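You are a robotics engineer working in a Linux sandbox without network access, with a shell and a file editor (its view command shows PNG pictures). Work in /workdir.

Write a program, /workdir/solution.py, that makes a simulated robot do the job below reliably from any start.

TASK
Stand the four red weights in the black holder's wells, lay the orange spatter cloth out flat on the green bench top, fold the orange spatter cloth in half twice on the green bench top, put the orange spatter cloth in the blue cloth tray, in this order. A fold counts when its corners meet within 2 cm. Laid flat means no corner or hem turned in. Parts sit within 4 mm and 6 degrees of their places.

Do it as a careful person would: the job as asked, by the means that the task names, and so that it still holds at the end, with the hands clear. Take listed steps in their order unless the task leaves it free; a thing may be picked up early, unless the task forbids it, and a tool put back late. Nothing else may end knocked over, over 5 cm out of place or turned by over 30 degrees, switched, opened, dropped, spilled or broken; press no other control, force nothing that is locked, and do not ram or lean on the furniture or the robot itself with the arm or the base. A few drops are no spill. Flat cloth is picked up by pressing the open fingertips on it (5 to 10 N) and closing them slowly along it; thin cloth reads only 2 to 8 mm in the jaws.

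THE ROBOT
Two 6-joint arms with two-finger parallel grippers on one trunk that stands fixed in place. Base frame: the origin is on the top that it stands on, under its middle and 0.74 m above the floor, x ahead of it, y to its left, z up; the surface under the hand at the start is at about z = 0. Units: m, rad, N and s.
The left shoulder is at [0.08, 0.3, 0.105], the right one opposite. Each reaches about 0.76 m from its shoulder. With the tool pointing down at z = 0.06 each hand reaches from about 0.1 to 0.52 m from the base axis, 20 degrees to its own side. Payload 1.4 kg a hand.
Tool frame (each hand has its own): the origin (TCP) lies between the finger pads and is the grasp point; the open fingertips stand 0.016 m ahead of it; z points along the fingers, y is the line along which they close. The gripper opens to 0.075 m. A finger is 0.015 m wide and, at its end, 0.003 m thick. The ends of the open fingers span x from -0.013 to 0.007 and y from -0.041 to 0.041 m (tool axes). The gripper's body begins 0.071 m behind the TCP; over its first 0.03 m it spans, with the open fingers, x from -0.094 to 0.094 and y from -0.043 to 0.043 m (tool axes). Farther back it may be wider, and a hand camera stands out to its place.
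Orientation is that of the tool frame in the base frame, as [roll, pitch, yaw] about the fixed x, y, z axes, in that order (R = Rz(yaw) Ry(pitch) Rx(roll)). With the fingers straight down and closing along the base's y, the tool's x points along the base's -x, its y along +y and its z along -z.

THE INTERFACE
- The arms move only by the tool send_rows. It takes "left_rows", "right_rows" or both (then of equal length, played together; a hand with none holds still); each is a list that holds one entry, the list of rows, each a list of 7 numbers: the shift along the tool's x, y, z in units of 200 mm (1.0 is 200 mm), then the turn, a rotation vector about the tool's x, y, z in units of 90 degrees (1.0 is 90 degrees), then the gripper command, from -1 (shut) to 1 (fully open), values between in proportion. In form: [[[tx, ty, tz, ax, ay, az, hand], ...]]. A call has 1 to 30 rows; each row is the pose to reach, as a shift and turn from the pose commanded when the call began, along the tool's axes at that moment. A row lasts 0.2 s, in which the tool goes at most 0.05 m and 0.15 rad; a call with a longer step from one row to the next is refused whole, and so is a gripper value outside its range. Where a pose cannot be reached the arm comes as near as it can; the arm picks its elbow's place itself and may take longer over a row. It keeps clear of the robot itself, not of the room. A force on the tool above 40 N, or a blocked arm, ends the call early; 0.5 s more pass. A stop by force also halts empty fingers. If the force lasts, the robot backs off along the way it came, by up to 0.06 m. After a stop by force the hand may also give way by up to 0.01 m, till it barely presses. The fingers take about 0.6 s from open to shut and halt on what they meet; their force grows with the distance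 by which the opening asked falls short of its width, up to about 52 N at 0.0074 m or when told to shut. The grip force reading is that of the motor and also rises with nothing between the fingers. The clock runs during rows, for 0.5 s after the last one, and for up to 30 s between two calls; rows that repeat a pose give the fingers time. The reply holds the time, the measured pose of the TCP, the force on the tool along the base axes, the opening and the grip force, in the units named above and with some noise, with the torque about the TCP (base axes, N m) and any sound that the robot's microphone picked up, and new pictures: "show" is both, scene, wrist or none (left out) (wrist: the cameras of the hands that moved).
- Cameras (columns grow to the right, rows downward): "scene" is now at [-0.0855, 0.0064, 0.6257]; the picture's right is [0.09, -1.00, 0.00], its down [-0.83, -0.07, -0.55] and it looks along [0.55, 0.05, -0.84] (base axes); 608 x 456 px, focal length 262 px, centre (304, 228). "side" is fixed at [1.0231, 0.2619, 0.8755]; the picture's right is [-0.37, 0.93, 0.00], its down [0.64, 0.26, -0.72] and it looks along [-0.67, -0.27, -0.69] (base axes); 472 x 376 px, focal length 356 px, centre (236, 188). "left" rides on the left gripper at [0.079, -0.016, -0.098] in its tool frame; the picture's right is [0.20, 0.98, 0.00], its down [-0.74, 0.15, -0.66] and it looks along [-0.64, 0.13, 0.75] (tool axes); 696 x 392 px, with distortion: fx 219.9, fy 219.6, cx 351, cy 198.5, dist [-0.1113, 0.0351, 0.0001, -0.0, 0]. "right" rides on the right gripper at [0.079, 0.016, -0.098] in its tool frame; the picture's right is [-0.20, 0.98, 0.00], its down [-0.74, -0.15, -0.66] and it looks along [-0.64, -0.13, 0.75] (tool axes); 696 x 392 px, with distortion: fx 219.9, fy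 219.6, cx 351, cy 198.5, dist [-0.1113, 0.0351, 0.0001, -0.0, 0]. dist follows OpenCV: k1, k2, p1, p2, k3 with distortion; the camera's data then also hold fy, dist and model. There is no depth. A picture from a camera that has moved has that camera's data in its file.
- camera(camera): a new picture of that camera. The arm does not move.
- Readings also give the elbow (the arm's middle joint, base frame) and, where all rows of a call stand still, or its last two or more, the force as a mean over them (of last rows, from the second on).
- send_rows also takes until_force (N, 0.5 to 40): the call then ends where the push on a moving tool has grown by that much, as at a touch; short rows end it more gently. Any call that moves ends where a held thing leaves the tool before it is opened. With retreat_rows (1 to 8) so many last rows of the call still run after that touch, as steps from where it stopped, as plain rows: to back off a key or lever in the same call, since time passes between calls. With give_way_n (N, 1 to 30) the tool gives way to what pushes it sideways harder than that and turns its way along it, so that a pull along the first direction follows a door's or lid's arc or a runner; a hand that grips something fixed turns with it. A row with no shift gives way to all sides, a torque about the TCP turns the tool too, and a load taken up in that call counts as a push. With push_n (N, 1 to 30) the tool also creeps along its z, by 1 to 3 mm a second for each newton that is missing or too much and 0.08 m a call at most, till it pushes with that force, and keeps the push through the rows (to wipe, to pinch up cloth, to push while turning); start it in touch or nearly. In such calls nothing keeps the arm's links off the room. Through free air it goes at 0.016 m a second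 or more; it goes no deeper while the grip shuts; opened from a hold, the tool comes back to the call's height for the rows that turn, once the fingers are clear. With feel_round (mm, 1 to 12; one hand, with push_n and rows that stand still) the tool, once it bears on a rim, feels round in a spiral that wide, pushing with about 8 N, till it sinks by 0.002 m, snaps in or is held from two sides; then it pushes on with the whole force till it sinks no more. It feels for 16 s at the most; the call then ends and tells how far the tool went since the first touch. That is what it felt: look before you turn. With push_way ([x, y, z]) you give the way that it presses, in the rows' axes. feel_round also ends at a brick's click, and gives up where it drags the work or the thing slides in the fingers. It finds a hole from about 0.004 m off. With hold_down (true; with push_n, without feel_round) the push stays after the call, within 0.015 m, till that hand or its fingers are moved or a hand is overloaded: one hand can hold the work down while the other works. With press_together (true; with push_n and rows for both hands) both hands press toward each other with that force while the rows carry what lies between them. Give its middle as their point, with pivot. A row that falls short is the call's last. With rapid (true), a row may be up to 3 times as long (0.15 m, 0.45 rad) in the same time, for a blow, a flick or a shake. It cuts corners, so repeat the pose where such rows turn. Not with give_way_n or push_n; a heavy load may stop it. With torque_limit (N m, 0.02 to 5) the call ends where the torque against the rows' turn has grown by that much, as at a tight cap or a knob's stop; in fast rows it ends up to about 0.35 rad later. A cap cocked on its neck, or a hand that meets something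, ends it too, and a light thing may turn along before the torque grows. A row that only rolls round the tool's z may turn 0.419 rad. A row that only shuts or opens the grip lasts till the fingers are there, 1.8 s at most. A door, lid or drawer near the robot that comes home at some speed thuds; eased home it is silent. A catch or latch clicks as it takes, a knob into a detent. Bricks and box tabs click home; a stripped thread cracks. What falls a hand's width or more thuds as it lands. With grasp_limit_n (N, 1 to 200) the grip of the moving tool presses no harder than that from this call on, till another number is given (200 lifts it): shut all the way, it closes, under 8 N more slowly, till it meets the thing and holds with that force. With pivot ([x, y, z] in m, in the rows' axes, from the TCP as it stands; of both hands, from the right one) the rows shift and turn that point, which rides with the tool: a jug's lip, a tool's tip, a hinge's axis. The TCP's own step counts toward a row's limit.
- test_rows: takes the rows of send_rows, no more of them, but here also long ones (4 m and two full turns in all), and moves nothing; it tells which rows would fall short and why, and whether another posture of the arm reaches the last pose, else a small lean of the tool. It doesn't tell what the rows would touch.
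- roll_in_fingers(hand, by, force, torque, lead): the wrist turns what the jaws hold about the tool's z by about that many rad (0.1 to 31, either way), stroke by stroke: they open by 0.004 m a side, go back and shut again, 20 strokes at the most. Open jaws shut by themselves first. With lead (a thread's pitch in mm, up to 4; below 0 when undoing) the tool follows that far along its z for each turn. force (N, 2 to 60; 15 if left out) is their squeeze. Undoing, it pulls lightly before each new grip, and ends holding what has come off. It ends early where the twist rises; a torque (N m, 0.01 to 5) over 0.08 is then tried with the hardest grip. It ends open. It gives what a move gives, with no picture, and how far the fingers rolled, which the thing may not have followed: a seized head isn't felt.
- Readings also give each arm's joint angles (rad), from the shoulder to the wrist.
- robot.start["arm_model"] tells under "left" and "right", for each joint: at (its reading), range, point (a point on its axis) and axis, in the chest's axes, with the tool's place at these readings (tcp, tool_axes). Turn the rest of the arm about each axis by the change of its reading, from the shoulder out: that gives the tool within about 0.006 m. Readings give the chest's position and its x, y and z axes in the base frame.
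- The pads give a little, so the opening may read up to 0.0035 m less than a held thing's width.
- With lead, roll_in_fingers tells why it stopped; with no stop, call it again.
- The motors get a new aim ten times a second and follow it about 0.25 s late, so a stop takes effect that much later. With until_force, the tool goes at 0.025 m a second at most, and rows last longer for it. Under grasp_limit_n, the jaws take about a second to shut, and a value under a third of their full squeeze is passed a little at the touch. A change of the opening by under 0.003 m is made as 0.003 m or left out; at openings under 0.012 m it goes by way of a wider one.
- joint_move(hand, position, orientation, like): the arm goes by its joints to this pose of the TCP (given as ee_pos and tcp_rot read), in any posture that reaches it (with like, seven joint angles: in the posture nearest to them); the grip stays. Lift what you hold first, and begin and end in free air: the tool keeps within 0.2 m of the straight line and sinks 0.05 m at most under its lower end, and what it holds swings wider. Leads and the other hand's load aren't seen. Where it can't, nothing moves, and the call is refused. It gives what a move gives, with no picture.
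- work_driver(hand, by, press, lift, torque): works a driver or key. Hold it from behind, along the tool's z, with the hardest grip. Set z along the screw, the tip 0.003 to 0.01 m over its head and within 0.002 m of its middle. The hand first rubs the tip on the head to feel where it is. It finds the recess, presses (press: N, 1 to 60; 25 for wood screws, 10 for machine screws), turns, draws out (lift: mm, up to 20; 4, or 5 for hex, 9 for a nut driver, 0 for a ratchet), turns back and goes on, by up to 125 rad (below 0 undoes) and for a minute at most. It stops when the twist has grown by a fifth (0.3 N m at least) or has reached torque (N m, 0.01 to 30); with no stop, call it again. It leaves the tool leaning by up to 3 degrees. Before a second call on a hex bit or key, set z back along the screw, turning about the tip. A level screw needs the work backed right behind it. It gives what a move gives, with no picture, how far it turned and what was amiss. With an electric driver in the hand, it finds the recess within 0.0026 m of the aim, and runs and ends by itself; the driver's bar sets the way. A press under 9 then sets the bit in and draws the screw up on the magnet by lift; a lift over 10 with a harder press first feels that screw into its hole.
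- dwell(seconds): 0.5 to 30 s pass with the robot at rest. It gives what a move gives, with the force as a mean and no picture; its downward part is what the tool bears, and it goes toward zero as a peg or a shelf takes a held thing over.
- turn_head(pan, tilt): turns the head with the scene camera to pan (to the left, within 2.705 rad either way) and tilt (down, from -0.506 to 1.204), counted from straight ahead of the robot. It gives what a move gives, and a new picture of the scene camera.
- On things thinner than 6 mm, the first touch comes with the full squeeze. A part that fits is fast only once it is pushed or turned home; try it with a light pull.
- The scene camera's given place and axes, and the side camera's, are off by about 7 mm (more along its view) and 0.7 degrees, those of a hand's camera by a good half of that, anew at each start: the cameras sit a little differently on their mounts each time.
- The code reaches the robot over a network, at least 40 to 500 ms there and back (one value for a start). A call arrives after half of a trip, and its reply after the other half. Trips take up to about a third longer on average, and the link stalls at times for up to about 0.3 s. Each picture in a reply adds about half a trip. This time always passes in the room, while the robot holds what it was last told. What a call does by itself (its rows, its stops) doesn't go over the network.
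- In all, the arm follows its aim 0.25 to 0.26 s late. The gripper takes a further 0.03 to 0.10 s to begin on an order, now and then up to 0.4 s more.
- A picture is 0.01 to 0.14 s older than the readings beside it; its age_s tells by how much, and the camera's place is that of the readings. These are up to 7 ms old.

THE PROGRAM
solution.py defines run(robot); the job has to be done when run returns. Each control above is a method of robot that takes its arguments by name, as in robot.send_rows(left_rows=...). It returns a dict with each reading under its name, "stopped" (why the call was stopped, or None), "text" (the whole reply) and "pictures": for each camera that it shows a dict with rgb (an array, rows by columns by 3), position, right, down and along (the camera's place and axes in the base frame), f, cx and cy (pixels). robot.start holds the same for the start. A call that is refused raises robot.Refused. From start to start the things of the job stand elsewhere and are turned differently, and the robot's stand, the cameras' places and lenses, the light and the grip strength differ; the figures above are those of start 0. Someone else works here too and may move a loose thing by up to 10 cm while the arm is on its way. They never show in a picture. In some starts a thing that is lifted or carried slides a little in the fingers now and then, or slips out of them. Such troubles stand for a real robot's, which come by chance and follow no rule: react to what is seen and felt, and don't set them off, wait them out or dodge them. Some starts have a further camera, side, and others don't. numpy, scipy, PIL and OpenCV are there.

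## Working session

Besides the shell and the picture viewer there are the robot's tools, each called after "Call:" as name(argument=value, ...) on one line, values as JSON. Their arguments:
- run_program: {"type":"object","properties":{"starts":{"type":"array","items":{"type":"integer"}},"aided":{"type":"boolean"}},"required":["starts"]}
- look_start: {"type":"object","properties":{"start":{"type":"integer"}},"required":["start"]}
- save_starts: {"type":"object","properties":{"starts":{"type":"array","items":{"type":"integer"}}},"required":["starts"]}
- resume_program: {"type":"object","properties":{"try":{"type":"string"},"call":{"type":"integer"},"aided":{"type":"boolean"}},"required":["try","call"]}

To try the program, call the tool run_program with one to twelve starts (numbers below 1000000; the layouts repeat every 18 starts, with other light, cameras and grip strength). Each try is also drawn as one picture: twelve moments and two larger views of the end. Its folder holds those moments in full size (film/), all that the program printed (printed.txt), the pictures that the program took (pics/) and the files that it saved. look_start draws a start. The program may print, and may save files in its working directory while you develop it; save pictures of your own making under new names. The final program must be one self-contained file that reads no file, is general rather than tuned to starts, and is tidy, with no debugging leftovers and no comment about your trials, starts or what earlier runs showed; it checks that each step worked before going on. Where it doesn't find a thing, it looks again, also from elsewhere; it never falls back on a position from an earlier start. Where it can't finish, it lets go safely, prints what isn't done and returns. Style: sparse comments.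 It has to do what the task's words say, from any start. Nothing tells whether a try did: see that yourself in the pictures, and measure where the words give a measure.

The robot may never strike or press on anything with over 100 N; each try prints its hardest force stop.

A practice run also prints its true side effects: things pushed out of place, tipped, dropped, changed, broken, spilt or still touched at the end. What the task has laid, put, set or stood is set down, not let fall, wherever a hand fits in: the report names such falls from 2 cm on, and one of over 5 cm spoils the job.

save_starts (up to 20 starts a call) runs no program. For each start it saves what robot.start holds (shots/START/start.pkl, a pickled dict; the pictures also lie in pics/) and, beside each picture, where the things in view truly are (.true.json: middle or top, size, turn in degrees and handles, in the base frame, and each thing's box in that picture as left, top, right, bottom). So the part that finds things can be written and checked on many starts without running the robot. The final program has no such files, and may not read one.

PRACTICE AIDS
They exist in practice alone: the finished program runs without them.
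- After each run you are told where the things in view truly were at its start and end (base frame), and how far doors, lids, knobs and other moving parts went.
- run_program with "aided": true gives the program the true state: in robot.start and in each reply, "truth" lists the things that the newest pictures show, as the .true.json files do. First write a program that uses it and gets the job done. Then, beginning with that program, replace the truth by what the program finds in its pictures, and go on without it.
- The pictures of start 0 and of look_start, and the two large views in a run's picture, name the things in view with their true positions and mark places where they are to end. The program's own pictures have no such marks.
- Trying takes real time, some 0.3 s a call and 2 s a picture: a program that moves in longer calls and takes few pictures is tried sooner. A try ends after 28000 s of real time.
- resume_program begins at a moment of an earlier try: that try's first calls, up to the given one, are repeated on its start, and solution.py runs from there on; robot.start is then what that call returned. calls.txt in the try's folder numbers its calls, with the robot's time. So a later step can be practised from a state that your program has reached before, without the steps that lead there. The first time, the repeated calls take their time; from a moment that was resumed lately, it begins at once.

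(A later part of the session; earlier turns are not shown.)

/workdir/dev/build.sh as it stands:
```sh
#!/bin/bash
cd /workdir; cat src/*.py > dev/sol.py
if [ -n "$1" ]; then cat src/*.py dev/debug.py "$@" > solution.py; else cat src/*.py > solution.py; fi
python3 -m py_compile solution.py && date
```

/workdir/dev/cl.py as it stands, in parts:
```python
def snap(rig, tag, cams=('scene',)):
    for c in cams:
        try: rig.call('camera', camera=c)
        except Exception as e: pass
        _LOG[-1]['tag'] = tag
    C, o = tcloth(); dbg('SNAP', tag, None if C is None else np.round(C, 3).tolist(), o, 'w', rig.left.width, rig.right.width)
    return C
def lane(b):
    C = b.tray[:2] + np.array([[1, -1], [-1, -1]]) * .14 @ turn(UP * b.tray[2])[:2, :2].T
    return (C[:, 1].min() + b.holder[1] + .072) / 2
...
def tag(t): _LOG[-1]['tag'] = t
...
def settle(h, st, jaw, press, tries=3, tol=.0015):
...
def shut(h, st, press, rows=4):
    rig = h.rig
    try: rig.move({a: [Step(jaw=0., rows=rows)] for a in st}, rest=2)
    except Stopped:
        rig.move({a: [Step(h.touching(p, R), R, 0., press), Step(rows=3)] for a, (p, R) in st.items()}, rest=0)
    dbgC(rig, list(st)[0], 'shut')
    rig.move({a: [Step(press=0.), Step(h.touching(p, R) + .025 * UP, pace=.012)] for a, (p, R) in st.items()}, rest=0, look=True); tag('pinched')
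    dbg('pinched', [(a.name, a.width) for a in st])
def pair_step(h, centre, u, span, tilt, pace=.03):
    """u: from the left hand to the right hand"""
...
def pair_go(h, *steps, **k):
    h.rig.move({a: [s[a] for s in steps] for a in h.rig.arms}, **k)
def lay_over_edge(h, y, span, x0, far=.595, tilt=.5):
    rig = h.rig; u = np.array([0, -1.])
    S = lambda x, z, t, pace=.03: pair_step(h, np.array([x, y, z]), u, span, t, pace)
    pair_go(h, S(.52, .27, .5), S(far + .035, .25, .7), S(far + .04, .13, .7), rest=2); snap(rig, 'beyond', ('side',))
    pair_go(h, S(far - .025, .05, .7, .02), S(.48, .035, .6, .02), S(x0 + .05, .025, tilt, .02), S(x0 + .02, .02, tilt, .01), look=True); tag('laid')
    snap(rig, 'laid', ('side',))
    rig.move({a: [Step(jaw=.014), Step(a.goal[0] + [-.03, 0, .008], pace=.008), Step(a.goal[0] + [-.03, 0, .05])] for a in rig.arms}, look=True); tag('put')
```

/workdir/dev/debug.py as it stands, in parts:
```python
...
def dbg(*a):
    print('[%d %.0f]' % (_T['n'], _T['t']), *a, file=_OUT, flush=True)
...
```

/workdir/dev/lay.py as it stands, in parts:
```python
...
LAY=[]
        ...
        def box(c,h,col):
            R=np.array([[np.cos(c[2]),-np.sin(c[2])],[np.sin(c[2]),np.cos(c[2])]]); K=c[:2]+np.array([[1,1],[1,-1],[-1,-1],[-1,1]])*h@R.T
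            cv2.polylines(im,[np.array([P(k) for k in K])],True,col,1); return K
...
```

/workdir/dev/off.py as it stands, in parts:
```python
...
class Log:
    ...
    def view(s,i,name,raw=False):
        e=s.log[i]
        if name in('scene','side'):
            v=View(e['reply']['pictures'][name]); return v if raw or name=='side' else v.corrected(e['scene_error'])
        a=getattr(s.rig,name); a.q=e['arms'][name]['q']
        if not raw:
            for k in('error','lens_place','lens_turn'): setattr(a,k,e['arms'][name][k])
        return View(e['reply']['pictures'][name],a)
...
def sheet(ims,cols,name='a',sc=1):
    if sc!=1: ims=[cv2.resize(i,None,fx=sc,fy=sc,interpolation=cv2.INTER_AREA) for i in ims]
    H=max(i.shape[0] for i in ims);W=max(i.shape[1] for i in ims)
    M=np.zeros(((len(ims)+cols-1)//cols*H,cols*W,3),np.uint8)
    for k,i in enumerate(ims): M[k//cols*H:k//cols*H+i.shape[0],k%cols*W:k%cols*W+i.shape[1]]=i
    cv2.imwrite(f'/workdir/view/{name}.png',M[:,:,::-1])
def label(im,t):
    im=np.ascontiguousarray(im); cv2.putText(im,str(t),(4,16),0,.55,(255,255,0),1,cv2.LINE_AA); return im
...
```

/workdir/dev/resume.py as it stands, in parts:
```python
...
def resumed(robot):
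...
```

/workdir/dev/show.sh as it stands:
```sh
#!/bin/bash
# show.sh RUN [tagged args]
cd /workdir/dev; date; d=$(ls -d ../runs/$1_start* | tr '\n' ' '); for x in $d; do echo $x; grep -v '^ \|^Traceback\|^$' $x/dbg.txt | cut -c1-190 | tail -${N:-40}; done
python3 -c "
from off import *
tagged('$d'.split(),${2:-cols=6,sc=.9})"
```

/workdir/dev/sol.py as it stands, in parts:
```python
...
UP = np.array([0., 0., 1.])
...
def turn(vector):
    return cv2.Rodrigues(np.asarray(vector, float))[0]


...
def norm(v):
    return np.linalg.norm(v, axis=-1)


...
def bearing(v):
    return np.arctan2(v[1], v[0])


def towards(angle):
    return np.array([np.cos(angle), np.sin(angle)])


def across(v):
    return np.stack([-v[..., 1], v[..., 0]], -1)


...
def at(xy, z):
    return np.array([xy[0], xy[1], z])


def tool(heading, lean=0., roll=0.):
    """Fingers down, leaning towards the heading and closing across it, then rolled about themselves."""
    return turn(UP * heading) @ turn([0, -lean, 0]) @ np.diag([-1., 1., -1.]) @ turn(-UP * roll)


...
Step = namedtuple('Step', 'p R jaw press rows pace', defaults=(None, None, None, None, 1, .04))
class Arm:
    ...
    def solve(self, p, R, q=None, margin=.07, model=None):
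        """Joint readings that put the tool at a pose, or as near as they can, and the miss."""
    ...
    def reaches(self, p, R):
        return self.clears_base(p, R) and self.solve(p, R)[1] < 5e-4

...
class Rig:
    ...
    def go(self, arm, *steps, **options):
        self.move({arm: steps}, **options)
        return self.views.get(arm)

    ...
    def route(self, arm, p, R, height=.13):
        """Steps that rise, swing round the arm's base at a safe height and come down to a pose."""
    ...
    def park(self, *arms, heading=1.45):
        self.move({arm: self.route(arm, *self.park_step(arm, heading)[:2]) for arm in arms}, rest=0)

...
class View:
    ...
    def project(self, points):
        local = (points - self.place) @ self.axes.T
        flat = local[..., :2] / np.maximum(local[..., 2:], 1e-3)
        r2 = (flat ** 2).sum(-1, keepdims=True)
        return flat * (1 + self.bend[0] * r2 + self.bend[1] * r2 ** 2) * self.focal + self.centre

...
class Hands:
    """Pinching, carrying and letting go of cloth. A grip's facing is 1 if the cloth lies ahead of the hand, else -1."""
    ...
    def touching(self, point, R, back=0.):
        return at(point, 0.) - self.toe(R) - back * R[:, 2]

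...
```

View /workdir/view/a.png

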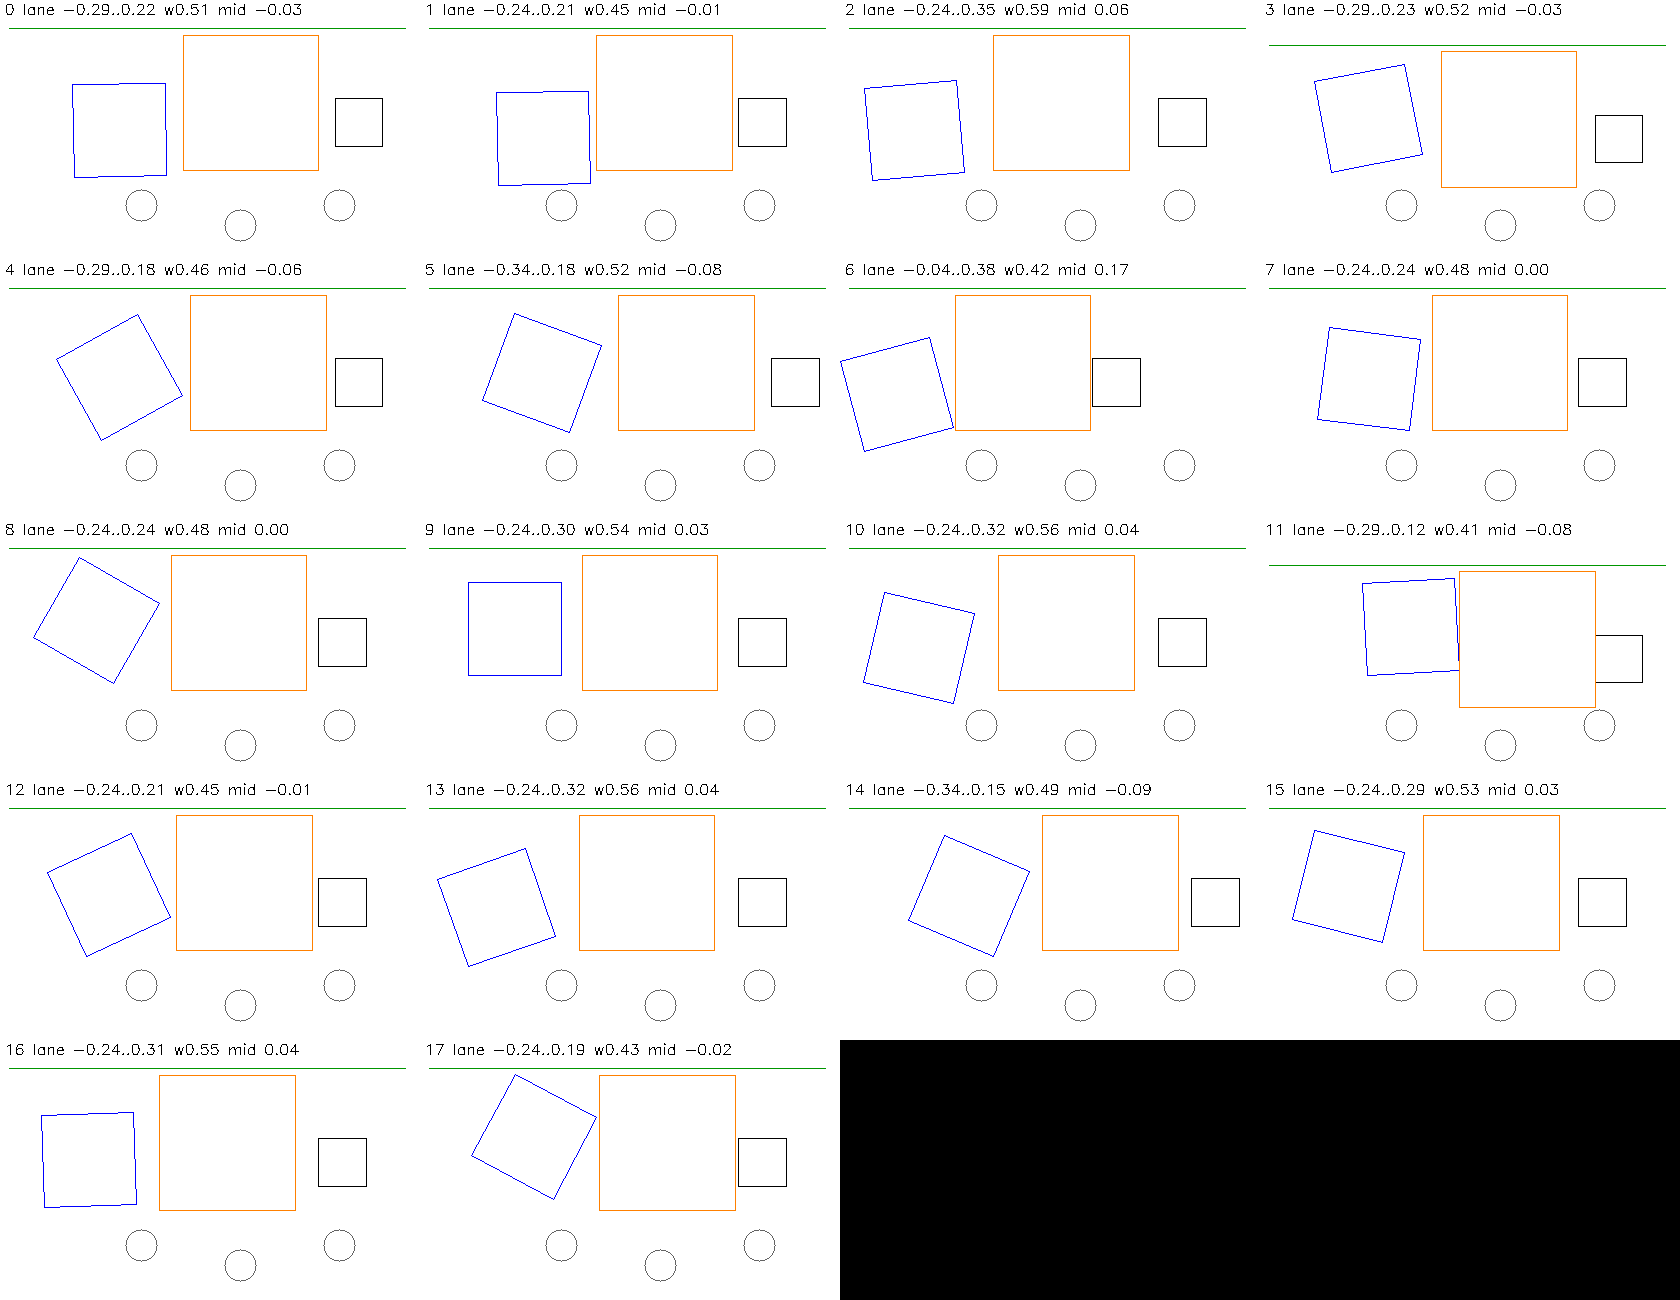

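```bash
cd /workdir/dev && cat > t_plan.py <<'E'
from off import *
from lay import LAY
L=Log('../runs/027_start16'); A,B=L.rig.arms
def held(u, facing, lean, tilt=0., trail=None):
    R = tool(bearing(u * facing), lean * facing)
    return R if not tilt else turn(tilt * at(-across(trail), 0)) @ R
def pts(a,q):
    R,t,P=np.eye(3),np.zeros(3),[]
    for axis,point,angle in zip(a.axes,a.points,q-a.home):
        P.append(R@point+t); Q=turn(axis*angle); t,R=t+R@(point-Q@point),R@Q
    return np.array(P)
def stance(c,phi,F,N):
    n=towards(phi); far,near=c+.087*n,c-.087*n
    for fl in np.arange(0,.55,.1):
        R=tool(phi,fl)
        if F.reaches(at(far,.016),R) and F.reaches(at(far,.045),R): break
    else: return -1,9,9
    PF=pts(F,F.solve(at(far,.03),R)[0]); best=(-1,9,9)
    for nl in np.arange(min(.3+.7*fl,.65),.66,.1):
        Q=tool(phi,nl); p=at(near,.03)
        if not N.reaches(p,Q): continue
        PN=pts(N,N.solve(p,Q)[0])
        if norm(PN[3:,:2]).min()<.11: continue
        best=max(best,(min(norm(PN[3:]-PF[2]).min(),norm(PF[3:]-PN[2]).min()),fl,nl))
    return best
def inside(box,h,P):
    return (np.abs((P-box[:2])@turn(UP*box[2])[:2,:2]).max(1)-h).min()
rim=np.array([[x,y] for x in np.linspace(-.103,.103,7) for y in np.linspace(-.205,.205,15)])
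for s,l in enumerate(LAY):
    row=[]
    for deg in (0,10,-10,20,-20,30):
        phi=np.radians(deg); best=(-1,)
        for x in np.arange(.33,.44,.02):
            for y in np.arange(-.12,.22,.015):
                c=np.array([x,y]); P=c+rim@turn(UP*phi)[:2,:2].T
                room=min(inside(l['tray'],.14,P),inside(l['holder'],.072,P))
                if room<(-.008 if s in(6,11) else .004) or P[:,0].max()>l['far']-.02: continue
                n=towards(phi); ends=[c-.085*n+a.side*.187*across(n) for a in (A,B)]
                if not all(a.reaches(at(e,.02),held(-a.side*across(n),1,0,.45,n)) for a,e in zip((A,B),ends)): continue
                for F,N in((A,B),(B,A)):
                    if F.side*deg<0: continue
                    d,fl,nl=stance(c,phi,F,N); best=max(best,(min(d,.18)-.05*fl,d,fl,nl,F.name[0],x,y))
        row.append('%d: '%deg+('--' if best[0]<0 else 'd%.0f f%.1f n%.1f %s %.2f %.2f'%(best[1]*1000,*best[2:])))
    print(s,' | '.join(row),flush=True)
E
timeout 570 python3 t_plan.py
```

```text
0 0: d169 f0.3 n0.6 l 0.33 -0.06 | 10: d183 f0.1 n0.6 l 0.33 -0.03 | -10: d169 f0.1 n0.6 r 0.35 0.00 | 20: d221 f0.0 n0.6 l 0.33 -0.03 | -20: d201 f0.0 n0.6 r 0.35 -0.01 | 30: d268 f0.0 n0.6 l 0.33 -0.04
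1 0: d143 f0.1 n0.6 r 0.33 -0.01 | 10: d159 f0.2 n0.6 l 0.39 0.00 | -10: d167 f0.1 n0.6 r 0.35 -0.01 | 20: -- | -20: -- | 30: --
2 0: d179 f0.4 n0.6 r 0.33 0.09 | 10: d174 f0.0 n0.6 l 0.33 0.00 | -10: d183 f0.1 n0.6 r 0.33 0.03 | 20: d215 f0.0 n0.6 l 0.33 0.00 | -20: d221 f0.0 n0.6 r 0.33 0.03 | 30: d255 f0.0 n0.6 l 0.33 0.00
3 0: d169 f0.3 n0.6 l 0.33 -0.06 | 10: d183 f0.1 n0.6 l 0.33 -0.03 | -10: d182 f0.1 n0.6 r 0.33 0.02 | 20: d221 f0.0 n0.6 l 0.33 -0.03 | -20: d218 f0.0 n0.6 r 0.33 0.02 | 30: d271 f0.0 n0.6 l 0.33 -0.06
4 0: d169 f0.3 n0.6 l 0.33 -0.06 | 10: d183 f0.1 n0.6 l 0.33 -0.03 | -10: d154 f0.0 n0.6 r 0.35 -0.04 | 20: d221 f0.0 n0.6 l 0.33 -0.03 | -20: d187 f0.0 n0.6 r 0.37 -0.03 | 30: d268 f0.0 n0.6 l 0.33 -0.04
5 0: d179 f0.4 n0.6 l 0.33 -0.09 | 10: d198 f0.2 n0.6 l 0.33 -0.06 | -10: d157 f0.0 n0.6 r 0.35 -0.03 | 20: d228 f0.1 n0.6 l 0.33 -0.06 | -20: d187 f0.0 n0.6 r 0.37 -0.03 | 30: d271 f0.0 n0.6 l 0.33 -0.06
6 0: d115 f0.0 n0.6 l 0.33 0.16 | 10: d143 f0.0 n0.6 l 0.33 0.18 | -10: -- | 20: d138 f0.0 n0.6 l 0.37 0.20 | -20: -- | 30: --
7 0: d159 f0.2 n0.6 r 0.33 0.03 | 10: d174 f0.0 n0.6 l 0.33 0.00 | -10: d183 f0.1 n0.6 r 0.33 0.03 | 20: d215 f0.0 n0.6 l 0.33 0.00 | -20: d218 f0.0 n0.6 r 0.33 0.02 | 30: d255 f0.0 n0.6 l 0.33 0.00
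8 0: d159 f0.2 n0.6 r 0.33 0.03 | 10: d174 f0.0 n0.6 l 0.33 0.00 | -10: d183 f0.1 n0.6 r 0.33 0.03 | 20: d215 f0.0 n0.6 l 0.33 0.00 | -20: d221 f0.0 n0.6 r 0.33 0.03 | 30: d255 f0.0 n0.6 l 0.33 0.00
9 0: d179 f0.4 n0.6 r 0.33 0.09 | 10: d174 f0.0 n0.6 l 0.33 0.00 | -10: d183 f0.1 n0.6 r 0.33 0.03 | 20: d215 f0.0 n0.6 l 0.33 0.00 | -20: d221 f0.0 n0.6 r 0.33 0.03 | 30: d255 f0.0 n0.6 l 0.33 0.00
10 0: d179 f0.4 n0.6 r 0.33 0.09 | 10: d174 f0.0 n0.6 l 0.33 0.00 | -10: d183 f0.1 n0.6 r 0.33 0.03 | 20: d215 f0.0 n0.6 l 0.33 0.00 | -20: d221 f0.0 n0.6 r 0.33 0.03 | 30: d255 f0.0 n0.6 l 0.33 0.00
11 0: d179 f0.4 n0.6 l 0.33 -0.09 | 10: -- | -10: d147 f0.0 n0.6 r 0.35 -0.09 | 20: -- | -20: -- | 30: --
12 0: d143 f0.1 n0.6 r 0.33 -0.01 | 10: d174 f0.0 n0.6 l 0.33 0.00 | -10: d172 f0.2 n0.6 r 0.37 0.00 | 20: d215 f0.0 n0.6 l 0.33 0.00 | -20: d205 f0.0 n0.6 r 0.35 0.00 | 30: d255 f0.0 n0.6 l 0.33 0.00
13 0: d179 f0.4 n0.6 r 0.33 0.09 | 10: d174 f0.0 n0.6 l 0.33 0.00 | -10: d183 f0.1 n0.6 r 0.33 0.03 | 20: d215 f0.0 n0.6 l 0.33 0.00 | -20: d221 f0.0 n0.6 r 0.33 0.03 | 30: d255 f0.0 n0.6 l 0.33 0.00
14 0: d179 f0.4 n0.6 l 0.33 -0.09 | 10: d205 f0.3 n0.6 l 0.33 -0.07 | -10: d154 f0.0 n0.6 r 0.35 -0.04 | 20: d228 f0.1 n0.6 l 0.33 -0.06 | -20: d164 f0.0 n0.6 r 0.39 -0.07 | 30: d271 f0.0 n0.6 l 0.33 -0.06
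15 0: d169 f0.3 n0.6 r 0.33 0.06 | 10: d174 f0.0 n0.6 l 0.33 0.00 | -10: d183 f0.1 n0.6 r 0.33 0.03 | 20: d215 f0.0 n0.6 l 0.33 0.00 | -20: d221 f0.0 n0.6 r 0.33 0.03 | 30: d255 f0.0 n0.6 l 0.33 0.00
16 0: d179 f0.4 n0.6 r 0.33 0.09 | 10: d174 f0.0 n0.6 l 0.33 0.00 | -10: d183 f0.1 n0.6 r 0.33 0.03 | 20: d215 f0.0 n0.6 l 0.33 0.00 | -20: d221 f0.0 n0.6 r 0.33 0.03 | 30: d255 f0.0 n0.6 l 0.33 0.00
17 0: d143 f0.1 n0.6 r 0.33 -0.01 | 10: -- | -10: d174 f0.0 n0.6 r 0.33 0.00 | 20: d215 f0.0 n0.6 l 0.33 0.00 | -20: d215 f0.0 n0.6 r 0.33 0.00 | 30: d255 f0.0 n0.6 l 0.33 0.00
```

```bash
cd /workdir && cat > dev/e_c10.py <<'E'
@guarded
def run(robot):
    rig, b = resumed(robot); h = Hands(rig); A, B = rig.arms; mid = lane(b)
    C = snap(rig, 'strip'); y = C[:, 1].mean(); X = np.array([1., 0]); D = .017; J = .06
    far, near = np.array([C[:, 0].mean() - D, y]), np.array([.243 + D - .003, y]); F, N = B, A
    h.facing = {F: -1, N: 1}; h.lean = {F: -.3, N: .6}
    st = {N: (near, held(X, 1, h.lean[N])), F: (far, held(-X, -1, h.lean[F]))}
    dbg([a.reaches(h.touching(*s), s[1]) for a, s in st.items()], [a.reaches(h.touching(*s) + .03 * UP, s[1]) for a, s in st.items()])
    for a, (p, R) in st.items():
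        side = at([0, a.side * .1], 0)
        rig.go(a, *rig.route(a, h.touching(p, R) + .045 * UP + side, R), Step(h.touching(p, R) + .03 * UP, jaw=J), look=True); tag('hover')
    st = settle(h, st, J, 10.); shut(h, st, 10.)
    span = norm(far - near) + .008; c = (far + near) / 2
    U = lambda s: towards(-np.pi / 2 - F.side * (1 - s) * np.pi / 2)
    pair_go(h, pair_step(h, at(c, .1), U(.08), span, 0., .02), look=True); tag('lift'); snap(rig, 'lift', ('side',))
    pair_go(h, pair_step(h, at(c, .245), U(.35), span, .2), look=True); tag('hang'); snap(rig, 'hang', ('side',))
    steps = []
    for s in (.55, .75, 1):
        h.lean[F] = -.3 + .4 * s
        steps.append(pair_step(h, at(c + s * ([.47, .0] - c), .26), U(s), span, .45 * s))
    pair_go(h, *steps); snap(rig, 'turned', ('side', 'scene'))
    lay_over_edge(h, .0, span, .27)
    rig.park(*rig.arms); C = snap(rig, 'fold2', ('scene', 'side')); dbg(norm(C[:, None, :2] - C[None, :, :2]).max())
E
python3 dev/resume.py 023_start16 180 dev/cl.py dev/e_c10.py
```

```text
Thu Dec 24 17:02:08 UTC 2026
```

Call:
resume_program(try="023_start16", call=180, aided=true)

```text
start 16: the program ran to its end; ended at 482 s after 26 calls; force stops 0; side effects: none; picture: runs/028_start16/film.png
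truly, at the start (base frame, m): red cloth weight middle [0.436, -0.221, 0.023], turned 67.0 degrees; red cloth weight middle [0.447, -0.362, 0.023], turned 47.0 degrees; red cloth weight middle [0.516, -0.195, 0.023], turned -90.0 degrees; red cloth weight middle [0.505, -0.441, 0.023], turned 49.0 degrees; orange spatter cloth middle [0.265, 0.1, 0.022], its own corners [[0.245, -0.031, 0.001], [0.344, 0.072, 0.002], [0.155, 0.233, 0.001], [0.251, -0.006, 0.033]], 19% lying open; green bench top top [0.235, 0.05, 0.0], turned 90.0 degrees; cloth tray top [0.318, 0.458, 0.004], turned 92.0 degrees; blue cloth tray middle [0.318, 0.458, 0.015], turned 92.0 degrees
truly, at the end (base frame, m): red cloth weight middle [0.272, -0.274, 0.028], turned 73.0 degrees; red cloth weight middle [0.273, -0.346, 0.028], turned 44.0 degrees; red cloth weight middle [0.346, -0.273, 0.028], turned -97.0 degrees; red cloth weight middle [0.345, -0.347, 0.028], turned 57.0 degrees; orange spatter cloth middle [0.395, 0.01, 0.009], its own corners [[0.472, -0.104, 0.018], [0.537, 0.086, 0.002], [0.555, 0.045, 0.002], [0.444, -0.132, 0.004]], 29% lying open; green bench top top [0.235, 0.05, 0.0], turned 90.0 degrees; cloth tray top [0.318, 0.458, 0.004], turned 92.0 degrees; blue cloth tray middle [0.318, 0.458, 0.015], turned 92.0 degrees
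```

```bash
cd /workdir && N=60 dev/show.sh 028 "cols=6,sc=.95"
```

```text
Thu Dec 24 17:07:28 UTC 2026
../runs/028_start16
[182 0] SNAP strip [[0.445, -0.18, 0.002], [0.442, -0.176, 0.001], [0.447, 0.234, 0.002], [0.447, 0.235, 0.003]] 0.5 w 0.0749 0.0749
[182 0] [np.True_, np.True_] [np.True_, np.True_]
[185 446] touch left [ 0.8578 -0.4429] z 0.00022811951764216062 roll 0.13353733545473234
[185 446] touch right [ 4.674 -1.811] z 0.0035697491303929643 roll 0.05624271954115807
[186 448] touch right [ 1.3371 -0.7691] z 0.0034999620077509827 roll -0.046905953918338114
[187 451] STOPPED stopped in row 3 (right hand): the held thing left the tool; the commanded pose is now the measured one
[189 452] shut [[462, -149, 1], [454, -155, 1], [442, 220, 1], [442, 220, 3]] 0.0021 0.008
[190 454] pinched [('left', 0.0018), ('right', 0.0073)]
[192 456] SNAP lift [[0.456, -0.117, 0.001], [0.449, -0.124, 0.001], [0.455, 0.177, 0.001], [0.455, 0.177, 0.003]] 0.37 w 0.0018 0.0073
[192 456] pair right [ 0.419  -0.0186  0.245 ] tilt 0.4 lean -0.3
[194 458] SNAP hang [[0.435, -0.008, 0.036], [0.356, 0.017, 0.001], [0.404, 0.026, 0.001], [0.452, -0.032, 0.059]] 0.09 w 0.0018 0.0024
[194 458] pair right [ 0.4709 -0.0554  0.26  ] tilt 0.5 lean -0.1
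[194 458] pair right [ 0.4725 -0.0757  0.26  ] tilt 0.4 lean -0.0
[197 461] SNAP turned [[0.49, -0.099, 0.047], [0.461, 0.029, 0.001], [0.465, -0.021, 0.001], [0.526, -0.078, 0.074]] 0.08 w 0.0018 0.0024
[197 461] pair left [0.63   0.0896 0.25  ] tilt 0.8 lean 0.6
[197 461] pair right [ 0.63   -0.0896  0.25  ] tilt 0.8 lean 0.1
[198 465] SHORT left goal [0.635  0.0896 0.13  ] is [0.6306 0.0891 0.1162]
[199 465] SNAP beyond [[0.668, -0.099, -0.085], [0.638, 0.053, -0.158], [0.664, 0.001, -0.164], [0.697, -0.08, -0.057]] 0.08 w 0.0018 0.0024
[199 465] pair right [ 0.32   -0.0896  0.025 ] tilt 0.5 lean 0.5
[199 465] pair right [ 0.29   -0.0896  0.02  ] tilt 0.5 lean 0.6
[201 471] SNAP laid [[0.471, -0.104, 0.017], [0.537, 0.086, 0.002], [0.555, 0.045, 0.002], [0.437, -0.132, 0.003]] 0.27 w 0.0018 0.0024
[206 481] SNAP fold2 [[0.472, -0.104, 0.018], [0.537, 0.086, 0.002], [0.555, 0.045, 0.002], [0.444, -0.132, 0.004]] 0.29 w 0.014 0.0136
[206 481] 0.23700843866833096
[206 481] real 250
```

View /workdir/view/a.png

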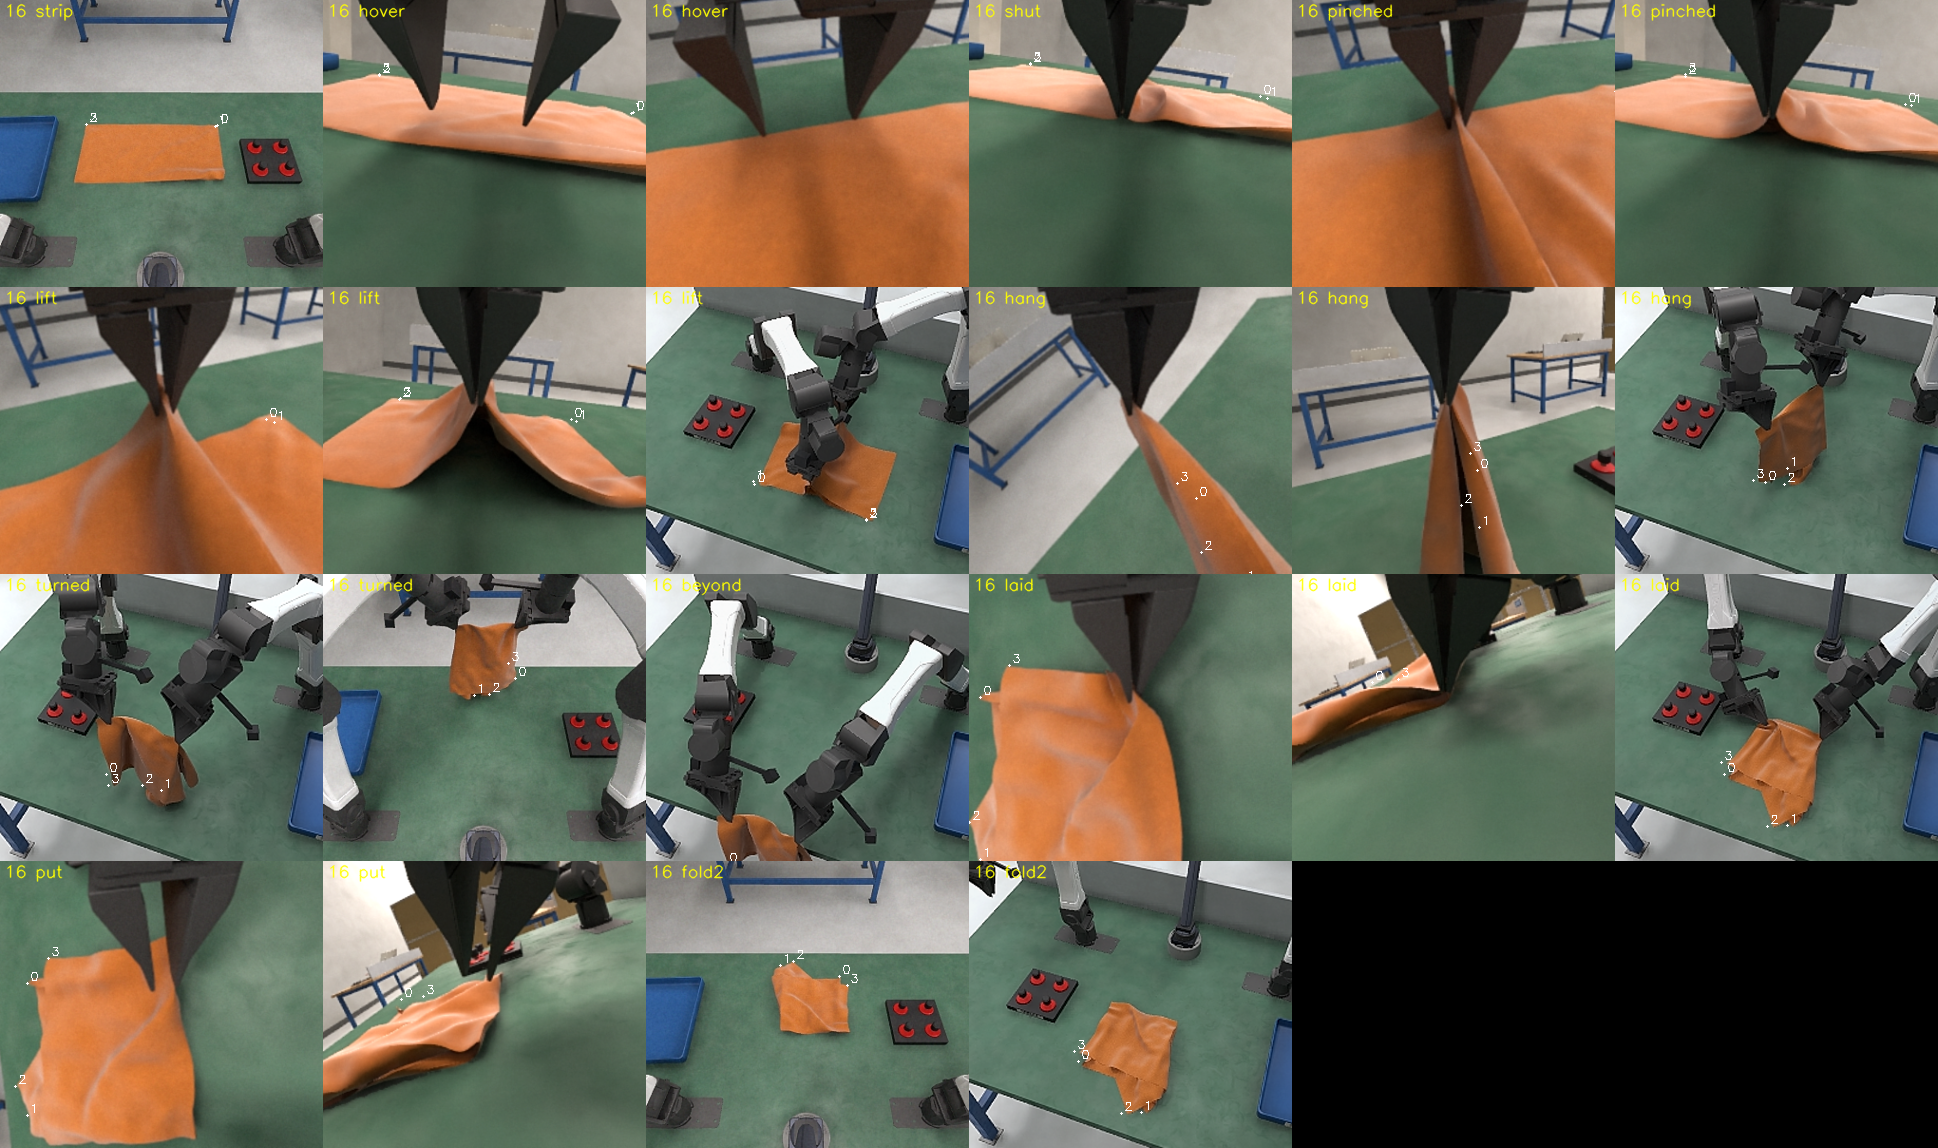

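```bash
cd /workdir/dev && python3 - <<'E'
from off import *
ims=[]
for d in('028','021'):
  L=Log(f'../runs/{d}_start16')
  for i,e in enumerate(L.log[3:15],3):
    r=e['reply']
    if 't' in r: print(d,e['n'],r['t'],e.get('tag'),[(r[n+'_width'],r[n+'_grip_force'],r[n+'_contact_force']) for n in('left','right')])
    for cam in r.get('pictures',{}):
        if cam in('left','right') and e.get('tag') in('pinched','lift','up') and len(ims)<8:
            v=L.view(i,cam); c=v.project(v.hand[0]+.01*v.hand[1][:,2]).astype(int)
            im=v.rgb[c[1]-55:c[1]+45,c[0]-50:c[0]+50][::-1,::-1]; im=(255*(im/255.)**.6).astype(np.uint8)
            ims.append(label(cv2.resize(im,None,fx=4.5,fy=4.5,interpolation=cv2.INTER_CUBIC),d+cam+e['tag']))
sheet(ims,4)
E
```

```text
028 184 444.1 hover [(0.0605, 0.1, [-0.9, 3.4, -0.8]), (0.0602, 0.0, [-5.8, -5.7, -1.9])]
028 185 446.0 None [(0.0602, 0.3, [-1.8, 0.9, 15.9]), (0.0602, 0.1, [1.1, 2.7, 17.5])]
028 186 448.0 None [(0.0602, 0.2, [-2.0, 1.0, 17.2]), (0.0602, 0.1, [-0.9, 1.6, 16.6])]
028 187 450.8 None [(0.0154, 0.1, [0.1, -0.1, 4.6]), (0.0136, 3.8, [0.0, 0.8, 3.8])]
028 188 452.4 None [(0.0021, 54.2, [0.8, 0.8, 8.9]), (0.008, 45.0, [-1.9, 2.1, 15.0])]
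028 190 454.2 pinched [(0.0018, 53.8, [0.6, 0.0, -2.3]), (0.0073, 39.6, [-5.1, -4.9, -2.8])]
028 191 455.7 lift [(0.0018, 53.6, [0.3, -0.5, -2.6]), (0.0073, 39.5, [-5.5, -4.5, -3.3])]
028 193 458.0 hang [(0.0018, 54.2, [-0.9, 2.0, -3.1]), (0.0024, 14.6, [0.5, 0.5, 0.3])]
028 195 461.3 None [(0.0018, 54.2, [-4.5, 2.1, -4.0]), (0.0024, 14.5, [5.1, 2.1, 2.7])]
021 195 445.8 None [(0.0742, 0.1, [1.1, -1.1, 13.6]), (0.0738, 0.0, [1.2, 3.3, 15.2])]
021 196 449.2 None [(0.0115, 53.5, [1.7, -1.5, 14.6]), (0.0038, 18.8, [-1.7, -0.7, 12.5])]
021 197 450.6 None [(0.0101, 45.1, [0.0, 0.3, -1.9]), (0.0038, 18.7, [-0.3, 0.6, -2.4])]
021 201 452.2 up [(0.0101, 45.7, [0.1, 0.2, -1.2]), (0.0038, 18.7, [0.2, -0.2, -2.4])]
021 203 458.9 None [(0.0742, 0.2, [0.4, 0.4, -1.1]), (0.0738, 0.0, [0.8, -0.8, -2.2])]
021 204 465.2 None [(0.0742, 0.1, [0.8, -0.2, -1.2]), (0.0738, 0.0, [0.9, -2.5, 3.1])]
021 205 466.4 None [(0.0742, 0.1, [1.5, 0.1, -1.2]), (0.0738, 0.1, [0.7, -1.8, -0.1])]
```

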